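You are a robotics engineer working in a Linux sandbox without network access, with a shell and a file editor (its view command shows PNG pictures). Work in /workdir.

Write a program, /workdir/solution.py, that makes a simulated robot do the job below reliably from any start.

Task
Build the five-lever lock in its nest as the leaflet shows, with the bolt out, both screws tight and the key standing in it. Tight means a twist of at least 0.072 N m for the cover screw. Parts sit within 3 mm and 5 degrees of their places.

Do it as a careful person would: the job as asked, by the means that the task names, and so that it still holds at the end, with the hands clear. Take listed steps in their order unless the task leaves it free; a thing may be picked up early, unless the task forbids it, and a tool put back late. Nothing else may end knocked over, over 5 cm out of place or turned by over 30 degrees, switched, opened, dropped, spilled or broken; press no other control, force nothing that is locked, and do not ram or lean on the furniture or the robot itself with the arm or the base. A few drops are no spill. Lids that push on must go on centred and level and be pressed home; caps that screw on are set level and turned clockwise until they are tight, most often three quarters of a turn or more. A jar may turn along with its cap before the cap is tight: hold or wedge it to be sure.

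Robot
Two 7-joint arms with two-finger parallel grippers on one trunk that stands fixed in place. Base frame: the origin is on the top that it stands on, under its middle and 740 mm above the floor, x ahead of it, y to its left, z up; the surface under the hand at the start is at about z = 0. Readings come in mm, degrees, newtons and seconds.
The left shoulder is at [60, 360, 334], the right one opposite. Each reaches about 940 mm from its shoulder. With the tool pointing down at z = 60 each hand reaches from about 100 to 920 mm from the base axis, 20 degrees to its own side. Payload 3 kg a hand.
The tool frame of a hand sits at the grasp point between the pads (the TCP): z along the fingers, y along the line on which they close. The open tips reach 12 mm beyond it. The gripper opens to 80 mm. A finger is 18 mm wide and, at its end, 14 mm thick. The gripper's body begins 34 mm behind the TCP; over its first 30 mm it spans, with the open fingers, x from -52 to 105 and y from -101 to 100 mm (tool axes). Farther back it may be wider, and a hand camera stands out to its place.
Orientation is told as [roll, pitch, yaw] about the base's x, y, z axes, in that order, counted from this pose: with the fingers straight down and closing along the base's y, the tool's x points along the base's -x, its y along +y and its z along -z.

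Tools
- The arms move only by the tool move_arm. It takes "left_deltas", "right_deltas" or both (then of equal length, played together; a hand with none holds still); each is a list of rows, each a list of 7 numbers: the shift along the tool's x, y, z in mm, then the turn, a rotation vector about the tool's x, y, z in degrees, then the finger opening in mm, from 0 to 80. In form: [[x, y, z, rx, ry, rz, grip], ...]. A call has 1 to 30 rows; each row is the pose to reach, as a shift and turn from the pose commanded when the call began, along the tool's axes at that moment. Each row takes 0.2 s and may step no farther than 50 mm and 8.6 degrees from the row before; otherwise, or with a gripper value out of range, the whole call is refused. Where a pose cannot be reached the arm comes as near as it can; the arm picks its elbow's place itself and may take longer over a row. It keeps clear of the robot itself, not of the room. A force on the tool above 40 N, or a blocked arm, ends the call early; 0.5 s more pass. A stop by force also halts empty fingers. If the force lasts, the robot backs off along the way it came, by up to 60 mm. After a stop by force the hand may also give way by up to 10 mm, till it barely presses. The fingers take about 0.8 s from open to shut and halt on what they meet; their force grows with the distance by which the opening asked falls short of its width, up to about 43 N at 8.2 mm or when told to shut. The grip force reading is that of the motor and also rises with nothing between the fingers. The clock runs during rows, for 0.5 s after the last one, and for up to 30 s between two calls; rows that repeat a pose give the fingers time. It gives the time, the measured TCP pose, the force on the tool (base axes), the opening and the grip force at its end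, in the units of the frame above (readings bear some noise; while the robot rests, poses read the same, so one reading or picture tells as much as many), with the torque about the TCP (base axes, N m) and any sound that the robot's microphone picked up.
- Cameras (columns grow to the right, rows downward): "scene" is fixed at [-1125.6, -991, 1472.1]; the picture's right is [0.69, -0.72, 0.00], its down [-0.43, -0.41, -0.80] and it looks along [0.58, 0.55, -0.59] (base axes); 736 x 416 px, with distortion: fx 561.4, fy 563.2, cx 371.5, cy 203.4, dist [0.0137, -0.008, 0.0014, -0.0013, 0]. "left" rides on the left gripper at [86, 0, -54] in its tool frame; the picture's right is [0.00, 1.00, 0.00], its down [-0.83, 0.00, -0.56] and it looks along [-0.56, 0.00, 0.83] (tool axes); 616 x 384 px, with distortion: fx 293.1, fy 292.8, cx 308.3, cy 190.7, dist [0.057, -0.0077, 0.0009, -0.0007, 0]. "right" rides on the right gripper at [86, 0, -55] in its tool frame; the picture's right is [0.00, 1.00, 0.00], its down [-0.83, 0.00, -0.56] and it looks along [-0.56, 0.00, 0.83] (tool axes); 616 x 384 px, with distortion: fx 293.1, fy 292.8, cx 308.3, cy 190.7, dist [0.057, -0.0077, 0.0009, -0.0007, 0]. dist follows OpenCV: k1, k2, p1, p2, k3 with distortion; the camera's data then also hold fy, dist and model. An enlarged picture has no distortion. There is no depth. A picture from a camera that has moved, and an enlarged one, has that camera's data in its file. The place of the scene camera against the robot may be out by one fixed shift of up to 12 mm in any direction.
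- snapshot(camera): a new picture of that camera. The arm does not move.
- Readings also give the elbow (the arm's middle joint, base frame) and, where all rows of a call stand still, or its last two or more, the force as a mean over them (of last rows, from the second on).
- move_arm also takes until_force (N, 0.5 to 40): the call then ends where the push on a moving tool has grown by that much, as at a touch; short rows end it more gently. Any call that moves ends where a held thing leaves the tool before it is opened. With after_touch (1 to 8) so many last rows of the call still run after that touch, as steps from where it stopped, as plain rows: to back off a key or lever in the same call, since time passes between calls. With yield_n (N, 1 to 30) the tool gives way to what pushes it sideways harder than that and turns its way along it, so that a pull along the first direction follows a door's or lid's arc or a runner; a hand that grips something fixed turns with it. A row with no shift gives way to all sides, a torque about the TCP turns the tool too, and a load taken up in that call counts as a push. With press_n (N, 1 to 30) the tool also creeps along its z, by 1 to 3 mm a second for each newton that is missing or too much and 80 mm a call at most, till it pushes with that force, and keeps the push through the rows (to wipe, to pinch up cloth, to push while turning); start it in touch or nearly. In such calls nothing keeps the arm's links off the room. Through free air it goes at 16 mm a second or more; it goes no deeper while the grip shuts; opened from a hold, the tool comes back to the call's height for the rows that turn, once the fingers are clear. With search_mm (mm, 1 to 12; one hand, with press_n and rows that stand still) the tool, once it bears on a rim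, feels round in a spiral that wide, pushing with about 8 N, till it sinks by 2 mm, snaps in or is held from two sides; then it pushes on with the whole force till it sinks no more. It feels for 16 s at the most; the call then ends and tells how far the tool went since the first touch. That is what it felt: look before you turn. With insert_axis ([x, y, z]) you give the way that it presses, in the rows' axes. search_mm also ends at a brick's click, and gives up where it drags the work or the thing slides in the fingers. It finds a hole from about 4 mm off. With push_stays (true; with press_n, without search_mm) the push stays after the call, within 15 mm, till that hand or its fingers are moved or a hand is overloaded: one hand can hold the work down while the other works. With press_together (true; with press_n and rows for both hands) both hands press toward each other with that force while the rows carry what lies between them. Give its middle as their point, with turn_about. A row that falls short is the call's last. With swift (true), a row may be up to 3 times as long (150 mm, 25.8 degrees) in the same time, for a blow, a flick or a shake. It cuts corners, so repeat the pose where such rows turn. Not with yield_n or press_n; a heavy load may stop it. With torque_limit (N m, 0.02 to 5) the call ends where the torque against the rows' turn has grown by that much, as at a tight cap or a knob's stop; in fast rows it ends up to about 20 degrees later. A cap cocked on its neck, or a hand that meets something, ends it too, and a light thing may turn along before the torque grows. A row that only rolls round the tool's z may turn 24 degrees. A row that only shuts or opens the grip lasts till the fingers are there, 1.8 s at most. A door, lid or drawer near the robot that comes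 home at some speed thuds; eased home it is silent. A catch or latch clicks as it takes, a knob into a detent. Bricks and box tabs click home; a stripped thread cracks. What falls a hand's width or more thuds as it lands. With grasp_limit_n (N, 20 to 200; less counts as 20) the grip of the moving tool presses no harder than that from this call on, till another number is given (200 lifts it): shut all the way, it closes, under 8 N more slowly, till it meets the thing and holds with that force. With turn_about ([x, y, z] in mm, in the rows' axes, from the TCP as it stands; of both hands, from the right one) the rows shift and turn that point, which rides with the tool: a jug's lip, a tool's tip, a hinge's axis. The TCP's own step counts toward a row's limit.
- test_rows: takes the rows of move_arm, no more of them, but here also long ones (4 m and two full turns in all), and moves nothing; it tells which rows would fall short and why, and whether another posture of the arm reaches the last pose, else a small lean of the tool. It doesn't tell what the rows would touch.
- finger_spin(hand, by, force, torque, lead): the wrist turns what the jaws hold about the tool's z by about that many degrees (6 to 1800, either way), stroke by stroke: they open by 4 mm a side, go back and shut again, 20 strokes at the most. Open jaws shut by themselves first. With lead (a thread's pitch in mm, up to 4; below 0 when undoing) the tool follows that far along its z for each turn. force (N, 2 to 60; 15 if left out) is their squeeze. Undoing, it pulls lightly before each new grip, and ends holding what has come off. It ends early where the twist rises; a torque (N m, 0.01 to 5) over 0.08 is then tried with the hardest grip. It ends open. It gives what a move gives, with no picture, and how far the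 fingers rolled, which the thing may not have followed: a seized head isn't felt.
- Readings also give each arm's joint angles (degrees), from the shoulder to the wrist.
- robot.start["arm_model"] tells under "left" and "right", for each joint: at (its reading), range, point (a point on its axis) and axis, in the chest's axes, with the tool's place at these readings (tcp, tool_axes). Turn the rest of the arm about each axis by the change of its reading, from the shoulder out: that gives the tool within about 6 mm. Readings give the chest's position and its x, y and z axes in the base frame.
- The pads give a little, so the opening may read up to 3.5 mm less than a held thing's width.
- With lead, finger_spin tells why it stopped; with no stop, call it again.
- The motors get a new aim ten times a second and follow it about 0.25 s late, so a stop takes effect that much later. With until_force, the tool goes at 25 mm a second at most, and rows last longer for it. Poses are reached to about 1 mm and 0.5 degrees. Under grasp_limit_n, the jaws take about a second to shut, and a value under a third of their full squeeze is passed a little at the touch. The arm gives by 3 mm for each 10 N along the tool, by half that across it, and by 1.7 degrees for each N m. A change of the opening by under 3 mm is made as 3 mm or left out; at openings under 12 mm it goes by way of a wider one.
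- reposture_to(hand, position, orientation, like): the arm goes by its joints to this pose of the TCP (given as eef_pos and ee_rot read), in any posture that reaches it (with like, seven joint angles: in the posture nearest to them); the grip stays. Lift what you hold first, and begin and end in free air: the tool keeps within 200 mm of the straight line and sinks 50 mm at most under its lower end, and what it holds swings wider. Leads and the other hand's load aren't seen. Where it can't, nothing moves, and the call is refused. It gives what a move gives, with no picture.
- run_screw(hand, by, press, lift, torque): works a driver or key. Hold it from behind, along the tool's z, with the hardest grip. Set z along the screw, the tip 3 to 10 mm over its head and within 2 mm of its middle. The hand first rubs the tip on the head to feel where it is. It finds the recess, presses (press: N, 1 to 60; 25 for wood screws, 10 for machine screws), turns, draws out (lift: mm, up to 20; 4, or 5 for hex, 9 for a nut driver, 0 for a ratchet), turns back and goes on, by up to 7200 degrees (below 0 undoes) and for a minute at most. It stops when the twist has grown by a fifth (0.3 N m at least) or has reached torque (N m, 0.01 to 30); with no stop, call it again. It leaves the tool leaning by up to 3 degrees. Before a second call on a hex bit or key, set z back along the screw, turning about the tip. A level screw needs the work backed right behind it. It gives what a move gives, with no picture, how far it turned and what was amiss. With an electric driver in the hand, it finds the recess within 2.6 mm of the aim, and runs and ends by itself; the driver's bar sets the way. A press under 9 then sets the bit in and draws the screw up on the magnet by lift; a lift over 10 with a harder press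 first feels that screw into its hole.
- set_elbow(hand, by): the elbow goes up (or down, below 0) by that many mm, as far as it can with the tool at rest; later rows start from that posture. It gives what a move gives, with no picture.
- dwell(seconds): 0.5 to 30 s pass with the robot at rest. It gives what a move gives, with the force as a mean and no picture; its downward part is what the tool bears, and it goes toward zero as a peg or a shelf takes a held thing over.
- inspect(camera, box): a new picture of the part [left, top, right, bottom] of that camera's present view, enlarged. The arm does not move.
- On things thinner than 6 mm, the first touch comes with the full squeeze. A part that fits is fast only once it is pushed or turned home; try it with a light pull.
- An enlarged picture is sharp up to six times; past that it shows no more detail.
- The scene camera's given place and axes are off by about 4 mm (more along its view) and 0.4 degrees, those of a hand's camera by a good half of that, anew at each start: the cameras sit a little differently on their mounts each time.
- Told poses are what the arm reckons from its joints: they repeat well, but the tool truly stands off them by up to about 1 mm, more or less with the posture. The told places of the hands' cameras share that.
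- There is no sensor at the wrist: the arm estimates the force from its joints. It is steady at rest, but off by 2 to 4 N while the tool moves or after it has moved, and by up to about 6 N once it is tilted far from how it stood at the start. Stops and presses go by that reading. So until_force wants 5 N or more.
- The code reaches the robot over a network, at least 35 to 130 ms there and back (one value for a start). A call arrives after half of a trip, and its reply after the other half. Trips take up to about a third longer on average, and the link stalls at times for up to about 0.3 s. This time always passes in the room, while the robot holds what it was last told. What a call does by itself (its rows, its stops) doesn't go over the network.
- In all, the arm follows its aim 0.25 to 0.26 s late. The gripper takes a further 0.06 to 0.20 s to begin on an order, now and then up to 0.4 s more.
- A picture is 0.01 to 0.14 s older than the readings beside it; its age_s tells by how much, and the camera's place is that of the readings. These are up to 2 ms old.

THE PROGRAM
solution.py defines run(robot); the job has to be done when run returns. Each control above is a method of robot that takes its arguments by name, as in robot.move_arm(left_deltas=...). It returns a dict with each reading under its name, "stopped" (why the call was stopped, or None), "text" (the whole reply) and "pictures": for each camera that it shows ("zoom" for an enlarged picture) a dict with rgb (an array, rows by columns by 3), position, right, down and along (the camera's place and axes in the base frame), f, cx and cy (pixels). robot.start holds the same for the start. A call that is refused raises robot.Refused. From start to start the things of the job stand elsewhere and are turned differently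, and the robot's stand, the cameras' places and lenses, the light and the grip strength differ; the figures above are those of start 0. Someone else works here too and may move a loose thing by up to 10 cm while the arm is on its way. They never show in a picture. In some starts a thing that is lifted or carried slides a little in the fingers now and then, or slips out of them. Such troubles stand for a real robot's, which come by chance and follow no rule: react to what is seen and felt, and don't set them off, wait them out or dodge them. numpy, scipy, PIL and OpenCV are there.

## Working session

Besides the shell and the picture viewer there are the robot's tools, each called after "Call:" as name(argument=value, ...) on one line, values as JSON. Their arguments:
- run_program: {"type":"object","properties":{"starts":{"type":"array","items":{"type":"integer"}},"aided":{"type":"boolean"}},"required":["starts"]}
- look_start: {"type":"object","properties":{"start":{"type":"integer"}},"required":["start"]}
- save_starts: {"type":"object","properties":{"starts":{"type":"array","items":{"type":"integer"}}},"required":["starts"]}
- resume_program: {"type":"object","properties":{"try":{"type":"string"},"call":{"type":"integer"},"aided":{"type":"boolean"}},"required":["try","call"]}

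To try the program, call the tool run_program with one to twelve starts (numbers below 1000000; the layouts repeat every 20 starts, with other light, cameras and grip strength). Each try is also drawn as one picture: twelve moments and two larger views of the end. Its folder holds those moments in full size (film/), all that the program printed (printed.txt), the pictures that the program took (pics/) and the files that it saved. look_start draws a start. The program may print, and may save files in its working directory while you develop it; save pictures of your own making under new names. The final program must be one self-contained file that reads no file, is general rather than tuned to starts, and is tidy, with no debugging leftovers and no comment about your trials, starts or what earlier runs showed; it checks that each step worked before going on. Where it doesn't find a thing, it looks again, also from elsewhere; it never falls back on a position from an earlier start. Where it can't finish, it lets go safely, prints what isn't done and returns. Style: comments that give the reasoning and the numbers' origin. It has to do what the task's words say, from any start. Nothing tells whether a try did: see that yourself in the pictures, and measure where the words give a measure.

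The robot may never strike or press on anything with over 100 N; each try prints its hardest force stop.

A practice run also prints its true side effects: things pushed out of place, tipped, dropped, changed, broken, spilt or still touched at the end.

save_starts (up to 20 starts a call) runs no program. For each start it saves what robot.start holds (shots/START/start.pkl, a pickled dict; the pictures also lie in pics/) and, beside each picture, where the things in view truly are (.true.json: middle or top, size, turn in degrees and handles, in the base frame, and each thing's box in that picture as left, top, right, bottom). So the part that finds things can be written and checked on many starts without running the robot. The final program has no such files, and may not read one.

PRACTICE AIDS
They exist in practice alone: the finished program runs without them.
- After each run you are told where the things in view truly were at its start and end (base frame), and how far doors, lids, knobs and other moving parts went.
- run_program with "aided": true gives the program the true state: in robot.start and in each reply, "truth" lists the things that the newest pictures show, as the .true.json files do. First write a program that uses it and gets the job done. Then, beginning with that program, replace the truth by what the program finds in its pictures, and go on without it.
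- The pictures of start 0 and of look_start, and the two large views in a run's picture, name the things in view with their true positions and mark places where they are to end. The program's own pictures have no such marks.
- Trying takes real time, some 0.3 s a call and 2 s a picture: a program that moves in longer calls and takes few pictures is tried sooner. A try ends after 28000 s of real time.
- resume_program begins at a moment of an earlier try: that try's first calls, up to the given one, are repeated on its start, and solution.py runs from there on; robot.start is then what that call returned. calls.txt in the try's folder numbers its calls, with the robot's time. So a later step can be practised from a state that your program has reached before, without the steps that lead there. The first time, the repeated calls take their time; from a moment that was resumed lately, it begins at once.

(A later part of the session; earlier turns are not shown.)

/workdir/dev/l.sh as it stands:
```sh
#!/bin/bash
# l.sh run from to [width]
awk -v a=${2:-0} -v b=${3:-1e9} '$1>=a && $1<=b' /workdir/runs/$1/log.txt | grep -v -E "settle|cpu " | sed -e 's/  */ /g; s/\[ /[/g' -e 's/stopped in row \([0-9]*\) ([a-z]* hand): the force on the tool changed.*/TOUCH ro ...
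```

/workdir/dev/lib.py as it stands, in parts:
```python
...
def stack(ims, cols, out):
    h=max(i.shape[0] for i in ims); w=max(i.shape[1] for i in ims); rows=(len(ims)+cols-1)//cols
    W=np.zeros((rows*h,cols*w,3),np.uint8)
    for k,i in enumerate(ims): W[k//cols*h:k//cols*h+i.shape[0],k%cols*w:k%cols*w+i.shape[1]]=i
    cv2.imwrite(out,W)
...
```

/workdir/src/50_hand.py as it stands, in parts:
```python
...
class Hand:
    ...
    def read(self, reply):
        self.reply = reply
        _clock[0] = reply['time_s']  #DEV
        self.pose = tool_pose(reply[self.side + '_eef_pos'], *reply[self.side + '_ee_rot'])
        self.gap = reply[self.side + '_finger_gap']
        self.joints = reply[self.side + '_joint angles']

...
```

```bash
cd /workdir; python3 - <<'E'
exec(open('dev/lib.py').read())
ims=[]
for f in ['041_start22/004_screw_1','041_start22/026_screw_1_stereo','041_start22/027_screw_1','041_start27/004_screw_1','041_start27/005_screw_2','041_start27/021_round_screw_1']:
    ims.append(cv2.imread(f'runs/{f}.jpg'))
stack(ims,2,'/tmp/m.png')
E
ls runs/041_start27/*panorama*; dev/l.sh 041_start25 90 440 150 | cut -c1-150 | grep -v -E "stroke|test " | head -70; dev/l.sh 041_start37 285 400 250
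```

```text
runs/041_start27/006_panorama.jpg
runs/041_start27/006_panorama.pkl
runs/041_start27/007_panorama.jpg
runs/041_start27/007_panorama.pkl
 94.4 016_case q 0.74 [301.59 -4.26 0. 0.13 -0.01 -90.04] change [2.36 -1.16 -0.59 -0.02 -0.08 -0.13]
 96.1 017_cover_held q 0.89 [300.9 -4.87 37.53 0.54 -0.62 -89.74] change [-0.07 -0.02 -0.21 -0.01 0.45 -0.31] slid q 0.88 [-0.07 -0.02 -0.39 0. 0.21 -
 100.7 ! right [276.3 -5.2 50.9] miss [1.85 0.24 3.47] F [-0.6, -1.3, 0.9] gap 16.7 39.6 q [36 20 29 148 -98 44 -25] ["TOUCH row 4
 100.7 seat lowered off [-0.08 0.1 2.73] TOUCH row 4
 102.1 ! right [276. -5.6 50.9] miss [-0.3 -0.4 3.73] F [0.0, -1.5, 1.0] gap 16.7 40.1 q [36 20 29 148 -98 44 -25] ["TOUCH row 4
 102.1 seat lowered off [-0.38 -0.3 2.73] TOUCH row 4
 113.5 ! right [276.8 -3.9 47.8] miss [0.8 1.7 -3.1] F [1.0, 0.0, 0.1] gap 16.7 40.2 q [37 20 29 148 -101 46 -23] ['the right tool went since the firs
 113.5 felt right [276.8 -3.9 47.8] miss [0. 0. 0.] F [1.0, 0.0, 0.1] gap 16.7 40.2 q [37 20 29 148 -101 46 -23] ['the right tool went since the first
 113.5 seat felt off [0.42 1.4 -0.37] stopped in row 3 (right hand): it sank and bears again, or is held fro
 116.3 018_case q 0.74 [301.12 -2.68 0.01 0.13 -0.03 -89.96] change [-1.57 -0.47 0.01 0.01 -0.01 0.08]
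 116.3 019_cover q 0.91 [301.04 -2.88 30.26 0.02 -0.04 -89.63] score 0.55
 116.3 placed cover off [0.16 -0.03 0.24 -0.06 -0.07 0.33]
 116.3 >> the cover is in
 116.3 ===== screw 1 t 116.3
 116.3 plan screw 1 right hold (0, 0, 1.5) pitch -30 yaw 124 -> 120 lean 30 cost 4.1 room 2.3 2.4 [428.1 -146.71 4.5 -78.46 45.3 98.64]
 126.0 elbow right [36. 13. 30. 151. -95. 42. -28.] [36. 13. 30. 150. -95. 42. -28.] [148.9, -245.9, 627.0]
 131.8 elbow right [-13. 39. 52. 139. 1. 15. -93.] [10. 28. 35. 136. 43. 22. -123.] [255.9, -278.0, 582.0]
 131.8 020_screw_1 q 0.92 [407.13 -18.97 5.29 -80.64 43.12 101.57] score 0.50
 133.3 021_screw_1_stereo q 0.91 [406.93 -18.94 5.11 -81.07 42.82 101.95] flat
 139.4 grip short 0.8 off [-0.81 0.07 -0.4 ] right [406. -17.7 17.1] miss [-0.34 0.38 0.13] F [-0.6, 0.3, 2.2] gap 8.0 20.9 q [6 34 32 135 40 20 -129]
 143.2 022_screw_1_held q 0.94 [427.4 -146.62 10.13 -79.54 44.54 99.38] change [0.6 -0.09 -0.43 -1.14 0.1 -0.4 ] slid q 0.94 [0.6 -0.09 -0.43 -1.14 0.
 146.4 ! right [427.1 -144.4 17. ] miss [0.03 0.53 1.69] F [-1.7, 1.1, 1.9] gap 8.0 21.6 q [-7 28 30 142 43 24 -140] ["TOUCH row 6
 149.2 plan screw 1 right hold (0, 0, 1.5) pitch 50 yaw 121 -> 150 lean 27 cost 2.4 room 2.2 2.3 
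 150.6 elbow right [-8. 22. 31. 144. 43. 28. -138.] [-8. 22. 31. 144. 43. 28. -138.] [249.0, -343.0, 599.9]
 154.5 023_screw_1 q 0.74 [426.5 -146.56 4.27 -80.55 45.23 99.49] score 0.41
 155.9 024_screw_1_stereo q 0.71 [426.74 -146.43 3.91 -79.75 44.23 100.1 ] flat
 161.8 grip short 0.0 off [0.09 -0.35 0.19] right [424.7 -142.5 14.8] miss [0.4 0.01 0.31] F [1.3, -1.3, 0.2] gap 7.9 30.3 q [61 32 -15 135 -59 48 -20
 169.0 025_screw_1_held q 0.71 [330.94 -48.59 49.26 -1.35 0.07 149.65] change [1.15 -0.03 0.34 -0.03 0.81 0.13] slid q 0.71 [1.15 -0.03 0.34 -0.03 0.8
 169.0 026_case q 0.61 [297.5 -1.03 0.19 0.17 0.38 -89.71] change [-1.66 -3.62 0.18 -0.23 0.29 0.24]
 173.5 ! right [338. -53.2 52.3] miss [0.95 0.78 4.51] F [-0.1, 0.5, 1.3] gap 7.9 30.3 q [9 21 31 145 32 31 -140] ["TOUCH row 3
 173.5 seat lowered off [0.56 0.05 4.22] TOUCH row 3
 174.6 ! right [337.3 -53.2 52.4] miss [-0.7 -0. 4.32] F [-0.4, 1.1, 1.6] gap 7.9 30.2 q [9 21 31 145 32 31 -140] ["TOUCH row 2
 174.6 seat lowered off [-0.14 0.05 4.32] TOUCH row 2
 191.8 ! right [339.9 -51.1 51. ] miss [2.6 2.1 -1.4] F [-1.5, 2.2, 5.4] gap 7.9 30.2 q [7 22 33 144 31 30 -140] ['the right tool went since the first
 191.8 felt right [339.9 -51.1 51. ] miss [0. 0. 0.] F [-1.5, 2.2, 5.4] gap 7.9 30.2 q [7 22 33 144 31 30 -140] ['the right tool went since the first 
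 191.8 seat felt off [2.46 2.15 2.92] None
 192.8 027_screw_1_held q 0.69 [327.22 -45.88 49.33 -5.95 1.5 148.84] change [-1.12 0.07 2.18 -0.05 4.83 0.5 ] slid q 0.69 [-1.12 0.07 2.18 -0.05 4.83
 192.8 028_case q 0.77 [299.91 -1.47 0.4 0.22 0.18 -89.74] change [0.45 2.4 0.22 0.17 -0.1 -0.02]
 199.7 ! right [341.6 -55.7 50.1] miss [0.19 -0.32 3.71] F [-1.9, 0.9, 2.0] gap 7.9 30.2 q [4 24 33 143 33 34 -143] ["TOUCH row 3
 199.7 seat lowered off [-0.39 -0.6 3.47] TOUCH row 3
 201.2 ! right [341.6 -55.7 50.1] miss [0. 0. 3.47] F [-1.7, 0.3, 2.0] gap 7.9 30.0 q [4 24 34 143 33 34 -143] ["TOUCH row 5
 201.2 seat lowered off [-0.39 -0.6 3.47] TOUCH row 5
 214.3 ! right [345.4 -59.2 45. ] miss [3.8 -3.5 -5.1] F [0.7, 0.7, 0.3] gap 7.8 29.9 q [2 25 34 143 34 33 -143] ['the right tool went since the first
 214.3 felt right [345.4 -59.2 45. ] miss [0. 0. 0.] F [0.7, 0.7, 0.3] gap 7.8 29.9 q [2 25 34 143 34 33 -143] ['the right tool went since the first t
 214.3 seat felt off [3.41 -4.1 -1.63] stopped in row 3 (right hand): it sank and bears again, or is held fro
 218.7 029_case q 0.72 [300.5 -1.05 0.41 0.36 0.11 -89.81] change [-0.42 0.59 0.01 0.13 0.05 -0.08]
 218.7 030_screw_1 q 0.62 [332.08 -50.59 38.14 0.68 1.61 -94.7 ] score 0.24
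 218.7 placed screw 1 off [2.47 0.51 0.51 -0.73 1.13 -4.9 ]
 218.7 >> the screw 1 does not look seated
 223.3 elbow right [-1. 8. 38. 145. 38. 46. -140.] [-1. 8. 38. 145. 38. 46. -140.] [171.9, -310.0, 636.9]
 230.4 elbow right [-12. 5. 50. 131. 12. 65. 31.] [-12. 5. 50. 131. 12. 65. 31.] [154.0, -314.9, 644.0]
 230.4 spots 
 230.4 032_screw_1 q 0.73 [337.83 -53. 39.76 2.49 2.16 -4.32] score 0.60
 233.7 033_screw_1_stereo q 0.69 [337.76 -53.07 37.46 0.41 5.73 -3.79] TILTED (flat 0.31)
 233.7 plan screw 1 right hold (0, 0, 1.5) pitch 45 yaw 176 -> 180 lean 51 cost 0.6 room 3.5 6.5 
 236.0 elbow right [-7. 17. 53. 122. 5. 65. 44.] [9. 13. 36. 122. 11. 66. 39.] [185.0, -292.0, 628.0]
 244.0 elbow right [22. 9. 42. 156. -97. 46. -24.] [22. 9. 42. 156. -97. 46. -24.] [143.9, -267.9, 636.0]
 244.0 034_screw_1 q 0.78 [336.11 -53.65 37.33 1.74 5.47 -31.07] score 0.55
 244.0 >> the screw 1 lies another way round
 247.6 plan screw 1 left hold (0, 0, 1.5) pitch 50 yaw -31 -> -29 lean 44 cost 0.6 room 3.4 7.1 
 260.9 ! left [399.2 -51.8 114. ] miss [5.12 -1.12 2.1 ] F [0.5, 2.6, -1.8] gap 23.6 0.2 q [33 43 16 90 4 93 18] []
 262.1 035_screw_1 q 0.79 [336.64 -52.52 38.36 2.33 5.16 -48.67] score 0.65
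 263.8 036_screw_1_stereo q 0.79 [337.76 -53.31 44.74 2.45 7.37 -47.72] TILTED (flat 0.35)
 269.9 grip short 0.1 off [0.14 -0.32 0.07] left [339.8 -55.8 56.9] miss [-0.33 -0.11 -0.08] F [2.9, 0.9, -1.0] gap 7.7 16.9 q [39 49 18 92 -5 92 12] 
 270.6 ! left [339.8 -56.3 68.2] miss [-0.33 -0.61 -11.08] F [1.4, 0.5, -2.9] gap 0.0 26.6 q [39 47 18 92 -5 92 12] ['stopped in row 2 (left hand): th
 270.6 >> the screw 1 slipped out of the fingers
 276.5 spots 
 276.5 038_screw_1 q 0.73 [334.43 -53.93 38.17 1.53 3.37 -85.18] score 0.63
 279.6 039_screw_1_stereo q 0.65 [334.28 -53.88 38.59 -0.81 7.18 -84.52] TILTED (flat 0.31)
 279.6 plan screw 1 left hold (0, 0, 1.5) pitch 50 yaw -90 -> -90 lean 46 cost 0.9 room 4.2 7.1 
 291.7 grip short 0.3 off [-0.85 -0.5 -0.07] left [264. -422.5 74.5] miss [-1.64 -0.34 0.37] F [-1.3, -0.5, 1.2] gap 25.0 21.9 q [46 70 44 69 -54 40 8] ['head pan, tilt: [-8.3, 69.0]']
 301.1 elbow left [-30. 57. 76. 145. -89. 37. 24.] [4. 15. 52. 154. -7. 1. -30.] [186.0, 286.9, 626.0]
 301.1 039_key_held q 0.93 [282.76 -53.61 50.02 0.48 -0.51 -90.09] change [-0.49 -0.04 0. -0.1 -0.6 0.75] slid q 0.94 [-0.49 -0.04 0.15 -0.18 -0.59 0.73]
 301.1 040_case q 0.91 [303.06 -51.57 -0.18 0.24 0.24 -90.23] change [-0.37 0.65 -0.26 0.03 -0.17 -0.29]
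 309.4 seat lowered off [0.09 -0.17 0.33] None
 312.4 041_case q 0.91 [303.03 -51.69 -0.28 0.19 0.23 -90.29] change [0.12 -0.03 -0.1 -0.02 -0.04 -0.06]
 312.4 042_key q 0.96 [284.09 -52.32 11.14 1.31 -1.17 -89.8 ] score 0.43
 312.4 placed key off [-0.32 0.06 0.42 1.61 -0.17 0.49]
 312.4 >> the key is in
 316.9 ! left [379. 85.3 232.3] miss [9. -314.7 -247.7] F [0.9, -1.6, 0.7] gap 79.6 0.2 q [-99 24 134 158 -22 29 -10] ['the left forearm leant on something, up to 88 N', 'head pan, tilt: [-8.3, 69.0]', 'stopped in row 9 (left hand): the arm was block
```

View /tmp/m.png

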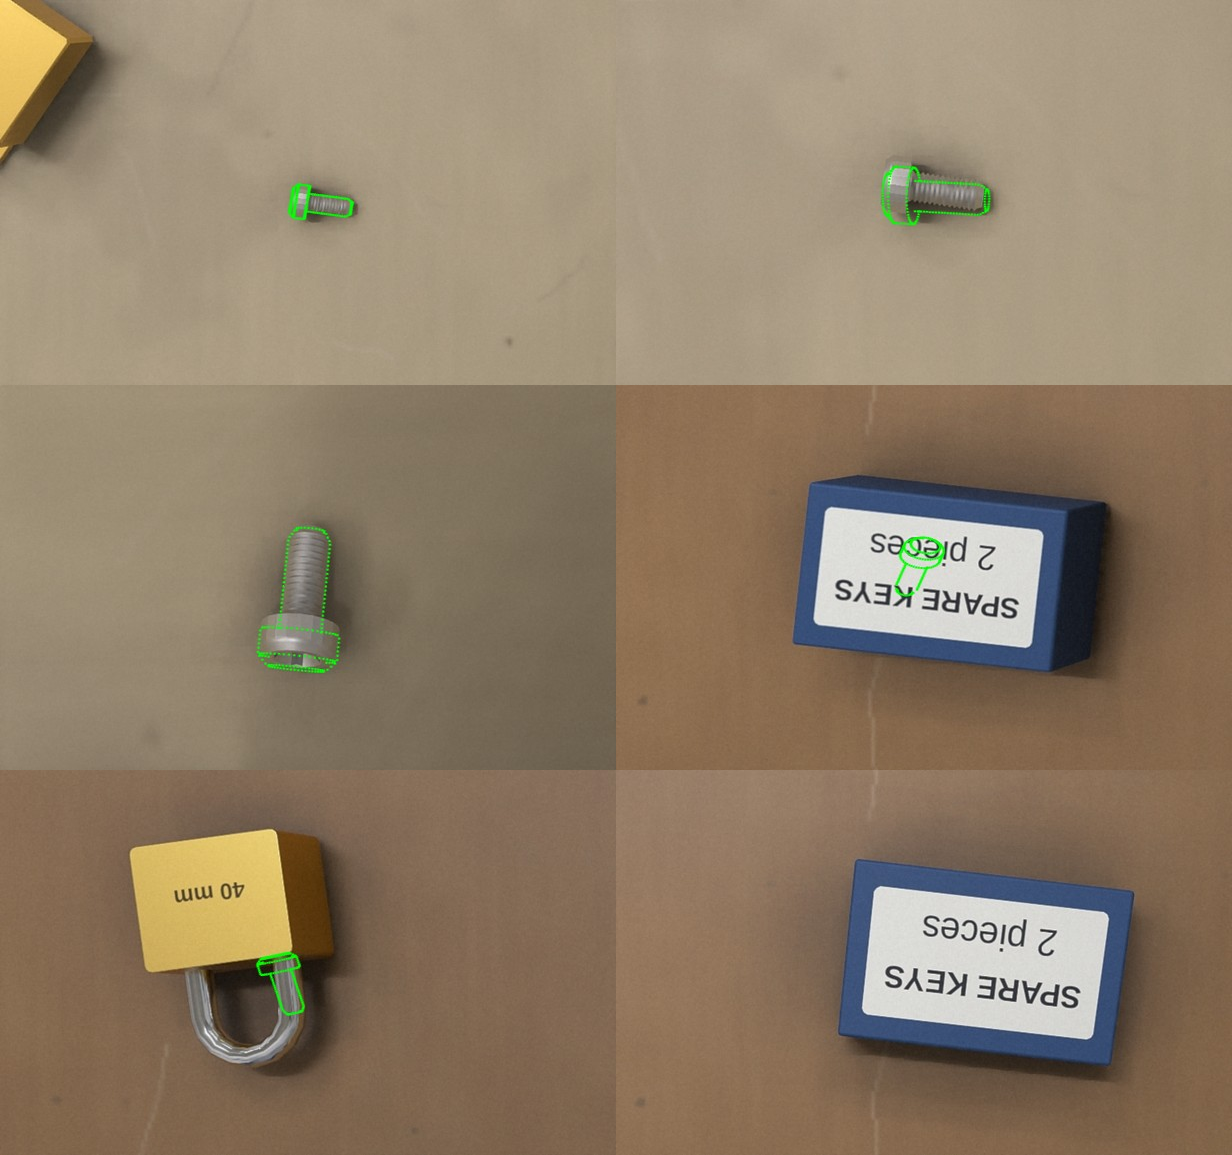

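```bash
cd /workdir; wc -l src/*.py; cat src/10_geom.py src/20_shapes.py
```

```text
   86 src/10_geom.py
  320 src/20_shapes.py
  249 src/30_vision.py
  228 src/40_room.py
  217 src/50_hand.py
  260 src/60_find.py
  446 src/70_job.py
 1806 total
import collections
import copy
import functools
import heapq
import itertools
import math

import cv2
import numpy as np
from scipy.ndimage import gaussian_filter1d
from scipy.spatial.transform import Rotation


# ----------------------------------------------------------------------------------------------
# Poses: 4 x 4 matrices in mm; angles in degrees
# ----------------------------------------------------------------------------------------------

def frame(place=(0, 0, 0), axes=None):
    T = np.eye(4)
    T[:3, 3] = place
    if axes is not None:
        T[:3, :3] = axes
    return T


def shift(x=0.0, y=0.0, z=0.0):
    return frame((x, y, z))


def turn(rx=0.0, ry=0.0, rz=0.0):
    return frame(axes=Rotation.from_rotvec([rx, ry, rz], degrees=True).as_matrix())


def inv(T):
    return frame(-T[:3, :3].T @ T[:3, 3], T[:3, :3].T)


def apply(T, points):
    return np.asarray(points, float) @ T[:3, :3].T + T[:3, 3]


def to_six(T):
    return np.r_[T[:3, 3], Rotation.from_matrix(T[:3, :3]).as_rotvec(degrees=True)]


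def from_six(v):
    return shift(*v[:3]) @ turn(*v[3:])


def apart(A, B):
    """Distance (mm) and angle (degrees) between two poses."""
    v = to_six(inv(A) @ B)
    return np.linalg.norm(v[:3]), np.linalg.norm(v[3:])


def between(A, B, share):
    return A @ from_six(share * to_six(inv(A) @ B))


def raised(T, dz):
    return shift(z=dz) @ T


def heading(T):
    return math.degrees(math.atan2(T[1, 0], T[0, 0]))


def lean(T):
    """Angle between a frame's z and the vertical."""
    return math.degrees(math.acos(np.clip(T[2, 2], -1, 1)))


def steps(A, B, pace, swing=8.0):
    """Poses on the straight way from A to B, at most pace mm and swing degrees apart."""
    distance, angle = apart(A, B)
    n = max(1, math.ceil(distance / pace), math.ceil(angle / swing))
    return [between(A, B, (i + 1) / n) for i in range(n)]


DOWN = turn(ry=180)  # the tool with its fingers straight down, closing along y


def tool_pose(place, roll=0.0, pitch=0.0, yaw=0.0):
    return frame(place) @ turn(rz=yaw) @ turn(ry=pitch) @ turn(rx=roll) @ DOWN


# ----------------------------------------------------------------------------------------------
# Edge models.  All sizes were measured in enlarged hand-camera pictures, to about 0.1 mm.
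# ----------------------------------------------------------------------------------------------

def arc(cx, cy, r, start=0, end=360, n=24):
    a = np.radians(np.linspace(start, end, n + 1))
    if end - start == 360:
        a = a[:-1]
    return list(zip(cx + r * np.cos(a), cy + r * np.sin(a)))


def box(x0, x1, y0, y1, r=0.0, n=1):
    if not r:
        return [(x1, y1), (x0, y1), (x0, y0), (x1, y0)]
    return (arc(x1 - r, y1 - r, r, 0, 90, n) + arc(x0 + r, y1 - r, r, 90, 180, n)
            + arc(x0 + r, y0 + r, r, 180, 270, n) + arc(x1 - r, y0 + r, r, 270, 360, n))


def keyhole(cx, cy, r, half, length):
    """A circle with a slot toward -y; the outline starts and ends at the slot's far end."""
    a = math.degrees(math.asin(half / r))
    return [(cx + half, cy - length)] + arc(cx, cy, r, a - 90, 270 - a, 14) + [(cx - half, cy - length)]


class Solid:
    """An outline with holes, drawn out from z0 to z1 of its own frame."""

    def __init__(self, outline, holes, z0, z1, pose):
        self.back = inv(pose)
        self.corners = apply(pose, [(x, y, z) for x, y in outline for z in (z0, z1)])
        self.plain = z1 <= 3 and np.ptp(outline, axis=0).prod() > 1600  # a thin, bare plate: small things show on it
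        self.lo = np.r_[np.min(outline, 0) - 1, z0]
        self.hi = np.r_[np.max(outline, 0) + 1, z1]
        self.cells = min(10, 1200 / (self.hi - self.lo)[:2].max())  # map cells per mm
        mask = np.zeros(self.cell(self.hi)[::-1] + 2, np.uint8)
        for points, value in [(outline, 1)] + [(hole, 0) for hole in holes]:
            cv2.fillPoly(mask, [self.cell(np.array(points))], value)
        inside, outside = (cv2.distanceTransform(m, cv2.DIST_L2, 3) for m in (mask, 1 - mask))
        self.depth = (inside - mask - outside) / self.cells  # mm inside the outline

    def cell(self, P):
        return np.round((P[..., :2] - self.lo[:2]) * self.cells).astype(np.int32)

    def distance(self, points):
        """How far each point is from this; below 0 inside."""
        P = apply(self.back, points)
        nearest = np.clip(P, self.lo, self.hi)
        depth = self.depth[tuple(self.cell(nearest).T[::-1])]
        inside = np.minimum(depth, np.minimum(P[:, 2] - self.lo[2], self.hi[2] - P[:, 2]))
        return np.where(inside > 0, -inside, np.sqrt(((P - nearest) ** 2).sum(1) + np.minimum(depth, 0) ** 2))

    def hides(self, points, eye, inset):
        """Whether the sight line from each point to the eye runs deeper than inset through this."""
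        P = apply(self.back, points)
        ray = apply(self.back, eye) - P
        length = np.linalg.norm(ray, axis=1)
        ray /= length[:, None]
        ray[np.abs(ray) < 1e-6] = 1e-6
        ta, tb = (self.lo + [0, 0, inset] - P) / ray, (self.hi - [0, 0, inset] - P) / ray
        t0 = np.maximum(np.minimum(ta, tb).max(1), 0.3)
        t1 = np.minimum(np.maximum(ta, tb).min(1), length)
        hidden = t1 > t0
        if hidden.any():
            t = t0[hidden, None] + (t1 - t0)[hidden, None] * np.linspace(0, 1, 40)
            cell = self.cell(P[hidden, None, :2] + t[..., None] * ray[hidden, None, :2])
            hidden[hidden] = (self.depth[cell[..., 1], cell[..., 0]] > inset).any(1)
        return hidden


class Shape:
    """Points along the edges of a thing, about step mm apart, and the solids that it is made of."""

    def __init__(self, step):
        self.step = step
        self.points, self.along = np.zeros((0, 3)), np.zeros((0, 3))
        self.faces = np.zeros((0, 2, 3))  # set on round surfaces, which show an edge only in outline
        self.solids = []
        self.pose = np.eye(4)  # frame in which the next pieces are given

    def line(self, a, b, faces=((0, 0, 0), (0, 0, 0))):
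        a, b = apply(self.pose, [a, b])
        length = np.linalg.norm(b - a)
        if length > 0.05:
            n = max(1, round(length / self.step))
            self.points = np.r_[self.points, a + (np.arange(n)[:, None] + 0.5) / n * (b - a)]
            self.along = np.r_[self.along, [(b - a) / length] * n]
            self.faces = np.r_[self.faces, [np.array(faces) @ self.pose[:3, :3].T] * n]

    def loop(self, outline, z, closed=True):
        for a, b in zip(outline, outline[1:] + outline[:1] * closed):
            self.line((*a, z), (*b, z))

    def solid(self, outline, z0, z1, holes=()):
        self.solids.append(Solid(outline, holes, z0, z1, self.pose))

    def prism(self, outline, z0, z1, holes=(), foot=True):
        self.solid(outline, z0, z1, holes)
        for points in (outline, *holes):
            self.loop(points, z1)
            if foot:
                self.loop(points, z0)
            side = np.roll(points, -1, 0) - np.array(points)
            normals = np.c_[side[:, 1], -side[:, 0], 0 * side[:, 0]] / np.linalg.norm(side, axis=1)[:, None]
            for p, before, after in zip(points, np.roll(normals, 1, 0), normals):
                smooth = before @ after > 0.6
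                self.line((*p, z0), (*p, z1), (before * smooth, after * smooth))

    def lathe(self, profile, rings, n=24):
        """A turned body from (radius, z) pairs; rings lists the pairs that show as circles."""
        for (r0, z0), (r1, z1) in zip(profile, profile[1:]):
            self.solid(arc(0, 0, min(r0, r1)), z0, z1)
            for a in np.arange(n) * 2 * np.pi / n:
                faces = [((z1 - z0) * np.cos(b), (z1 - z0) * np.sin(b), r0 - r1) for b in (a - np.pi / n, a + np.pi / n)]
                self.line((r0 * np.cos(a), r0 * np.sin(a), z0), (r1 * np.cos(a), r1 * np.sin(a), z1), faces)
        for i in rings:
            self.loop(arc(0, 0, profile[i][0], n=n), profile[i][1])

    def ball(self):
        """Middle and radius of a ball round the whole."""
        points = np.concatenate([self.points] + [solid.corners for solid in self.solids])
        middle = (points.min(0) + points.max(0)) / 2
        return middle, np.linalg.norm(points - middle, axis=1).max()

    def distance(self, points):
        return np.min([solid.distance(points) for solid in self.solids], 0)

    def hides(self, points, eye, inset):
        hidden = np.zeros(len(points), bool)
        for solid in self.solids:
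            hidden |= solid.hides(points, eye, inset)
        return hidden

    def showing(self, eye, most=10000):
        """Indices of edge points that an eye at this place sees, thinned out to about so many."""
        sight = eye - self.points
        sight /= np.linalg.norm(sight, axis=1)[:, None]
        in_outline = np.einsum('nij,nj->ni', self.faces, sight).prod(1) <= 0
        end_on = np.abs((self.along * sight).sum(1)) > 0.97
        k = np.flatnonzero(in_outline & ~end_on)
        k = k[::1 + len(k) // most]
        return k[~self.hides(self.points[k], eye, 0.15)]


# The case's frame: origin on the bench under its middle, x from the bolt's opening toward the
# pivot, y away from the keyhole.
FLOOR, RIM, BOSS_TOP = 11.0, 32.4, 30.0
PIVOT = (34.0, 12.0)
KEYHOLE = (1.0, -19.0)
BOSSES = ((47.0, 31.0), (-47.0, -31.0))


def case_shape():
    s = Shape(1.5)
    outer = box(-58, 58, -42, 42, 3, 3)
    inner = [(-58, 25.6), (-55, 25.6), (-55, 39), (55, 39), (55, -39), (-55, -39), (-55, -1.6), (-58, -1.6)]
    s.solid(outer, 0, FLOOR)
    s.prism(outer[:8] + inner + outer[8:], FLOOR, RIM, foot=False)
    s.loop(inner, FLOOR, closed=False)
    for x, y in BOSSES:
        s.prism(arc(x, y, 5), FLOOR, BOSS_TOP - 0.5, [arc(x, y, 2.35)], foot=False)
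    s.prism(arc(*PIVOT, 3.5), FLOOR, 26.5, foot=False)
    s.prism(arc(*PIVOT, 1.65), 26.5, 29.75, foot=False)
    s.prism(keyhole(*KEYHOLE, 10.65, 7.95, 11) + keyhole(*KEYHOLE, 8.05, 5.1, 11)[::-1], FLOOR, 13.9, foot=False)
    return s


def nest_shape():
    """In the case's frame."""
    s = Shape(3.0)
    s.prism(box(-80, 80, -62.2, 62.2), 0, 8, foot=False)
    for sx, sy in itertools.product((-1, 1), repeat=2):
        corner = ((45, 42.3), (58.3, 42.3), (58.3, 30), (64.3, 30), (64.3, 48.3), (45, 48.3))
        s.solid([(sx * x, sy * y) for x, y in corner], 8, 16)
        s.solid(arc(sx * 73, sy * 55, 4.5), 8, 11)
    return s


def rack_shape():
    s = Shape(3.0)
    s.prism(box(-155, 155, -42, 42), 0, 4, foot=False)
    for y in (-10.2, 19.9):
        s.prism(box(-140, 140, y - 3, y + 3), 4, 12, foot=False)
    return s


def block_shape():
    s = Shape(1.5)
    s.prism(box(-57, 57, -18.5, 18.5), 0, 3.5, foot=False)
    s.prism(box(-42, 42, -18.5, 18.5), 3.5, 27, foot=False)
    for x in (-4, -30):
        s.loop(arc(x, 2, 2.5, n=8), 27)
    return s


def leaflet_shape():
    """An A3 sheet that leans back toward +x on a folded foot."""
    s = Shape(6.0)
    corners = [(-96, -210, 0), (-96, 210, 0), (47, 210, 265), (47, -210, 265)]
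    for a, b in zip(corners, corners[1:] + corners[:1]):
        s.line(a, b)
    s.pose = turn(rx=90)
    s.solid([(-96, 0), (47, 265), (96, 0)], -210, 210)
    return s


def carton_shape():
    s = Shape(4.0)
    s.prism(box(-80, 80, -60, 60), 0, 90)
    return s


def post_shape(*stages):
    """A stack of cylinders, each given as (radius, top)."""
    s = Shape(30.0)
    for radius, top in stages:
        s.prism(arc(0, 0, radius), 0, top, foot=False)
    return s


def bolt_shape():
    s = Shape(1.0)
    s.prism(box(-57, -21.7, -13, 13, 0.8), 0, 18)
    s.prism(box(-21.7, 56.9, -11, 11), 0, 2.9, [arc(49.3, 0, 4.1, -90, 90, 4) + arc(36.4, 0, 4.1, 90, 270, 4)])
    s.prism(box(2.2, 6.2, -2, 2), 2.9, 15.2)  # the stump
    s.loop(box(3.2, 5.2, -1, 1), 17.9)
    return s


def lever_shape(belly, gate):
    """Origin in the pivot hole.  The five differ in the belly's depth and the gate's place."""
    s = Shape(0.9)
    outline = ([(-54, 12), (-54, -12), (-40, -12), (-35.8, -12 - belly), (-27.8, -12 - belly), (-20.3, -12)]
               + arc(0, 0, 8, -72, 72, 6) + [(-20.1, 12)])
    window = [(-48.6, 5.9), (-48.6, -5.9), (-41.3, -5.9), (-41.3, gate - 2.25), (-35.6, gate - 2.25), (-35.6, -5.9),
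              (-28.4, -5.9), (-28.4, 5.9), (-35.6, 5.9), (-35.6, gate + 2.25), (-41.3, gate + 2.25), (-41.3, 5.9)]
    s.prism(outline, 0, 2, [window, arc(0, 0, 4.15, n=8)], foot=False)
    s.loop(arc(*DOT, 7), 2)
    for side in (-1, 1):  # the spring
        s.loop([(x + 0.38 * side, y + 0.5 * side) for x, y in ((1.1, 7.6), (-8.2, 16.1), (-22.6, 25.1))], 1.7, False)
    return s


def curtain_shape():
    s = Shape(0.6)
    s.prism(keyhole(0, 0, 7.5, 4.6, 11.4) + keyhole(0, 0, 3.4, 2.1, 11.4)[::-1], 0, 18.5)
    return s


def cover_shape(s):
    """Add the cover to the shape s."""
    x, y = KEYHOLE
    s.prism(box(-54.55, 54.55, -38.6, 38.6, 1.5), 0, 2.4, [arc(*b, 3.0, n=8) for b in BOSSES])
    s.prism(arc(x, y, 8.4, 0, 180, 8) + arc(x, y - 8.1, 8.4, 180, 360, 8), 2.4, 14.3, [keyhole(x, y, 3.42, 2.05, 11.7)])
    s.prism(box(-40.2, 4.0, 11.95, 24.1), 2.3, 2.4, foot=False)  # the label
    return s


def shut_case_shape():
    s = case_shape()
    s.pose = shift(z=BOSS_TOP)
    return cover_shape(s)


def screw_shape(shank=True):
    """An M5 x 12 pan head screw; origin under the head, z from the tip toward the head."""
    s = Shape(0.5)
    if shank:
        s.lathe([(1.75, -12), (2.45, -10.8), (2.45, 0)], [0])
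    s.lathe([(4.6, 0), (4.6, 3.0), (3.4, 4.2)], [0, 1, 2])
    return s


def key_shape():
    """Origin at the tip, z up the shaft, the bit toward -y as in the keyhole."""
    s = Shape(0.7)
    s.lathe([(1.9, 0), (2.9, 1.5), (2.9, 52.3)], [0, 1])
    s.pose = turn(ry=-90)  # from here on, x runs up the shaft
    cuts = [(3.9 + 2.32 * (i + end), -depth) for i, depth in enumerate((9.7, 7.3, 8.9, 10.5, 8.1)) for end in (0, 1)]
    s.prism([(3.9, -2), *cuts, (15.5, -2)], -1.3, 1.3)
    s.prism(arc(63.1, 0, 13), -2, 2, [arc(65.1, 0, 6.5)])
    return s


def driver_shape():
    """Origin at the tip, z toward the handle's end."""
    s = Shape(1.5)
    s.lathe([(0.8, 0), (2.85, 4.2), (3.0, 15.8), (3.05, 100)], [2])
    s.lathe([(6, 100), (10.6, 103), (12.3, 106), (13.1, 110), (12.1, 121), (12.4, 126.3), (14.2, 136), (15.9, 148),
             (16.2, 189), (15.9, 196), (15.0, 199), (12.8, 202), (7, 205)], [5, 8])
    return s


@functools.lru_cache(maxsize=None)
def jaws_shape(gap):
    """Both fingers in the tool's frame: the pads' sharp edges, and the whole as a screen."""
    s = Shape(0.5)
    for side in (-1, 1):
        s.pose = shift(y=side * gap / 2)
        for a, b in (((8.96, 9.47, -4.7), (8.87, 9.53, 8.4)), ((8.82, 14.47, -4.8), (8.62, 14.45, 8.3)),
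                     ((8.95, 8.8, -5.70), (8.75, 1.0, -5.57)), ((-8.75, 0.9, -5.58), (-8.82, 7.9, -5.74)),
                     ((6.91, 1.0, 10.97), (7.02, 8.9, 11.10))):
            s.line(np.multiply(a, (1, side, 1)), np.multiply(b, (1, side, 1)))
        s.pose = s.pose @ frame(axes=[[0, 0, 1], [1, 0, 0], [0, 1, 0]])
        outline = [(-0.4, 12), (15, 12), (15, -5), (40, -36), (22, -36), (8, -6.2), (-0.4, -6.2)]
        s.solid([(side * y, z) for y, z in outline], -9.5, 9.5)
    return s


DOT = (-16.4, 0.0)
CASE, NEST, RACK, BLOCK = case_shape(), nest_shape(), rack_shape(), block_shape()
LEAFLET, CARTON = leaflet_shape(), carton_shape()
ARM_FOOT, MAST = post_shape((92, 30), (82, 140), (65, 400)), post_shape((46, 40), (22, 300))
BOLT, CURTAIN, COVER, SHUT_CASE = bolt_shape(), curtain_shape(), cover_shape(Shape(1.0)), shut_case_shape()
SCREW, HEAD, KEY, DRIVER = screw_shape(), screw_shape(shank=False), key_shape(), driver_shape()
# In the leaflet's order, steps 3 to 7, lowest first.
LEVERS = {'red': lever_shape(1.15, -2.9), 'green': lever_shape(4.7, 3.05), 'white': lever_shape(2.35, -1.45),
          'blue': lever_shape(0.0, 1.55), 'black': lever_shape(3.55, 0.05)}
```

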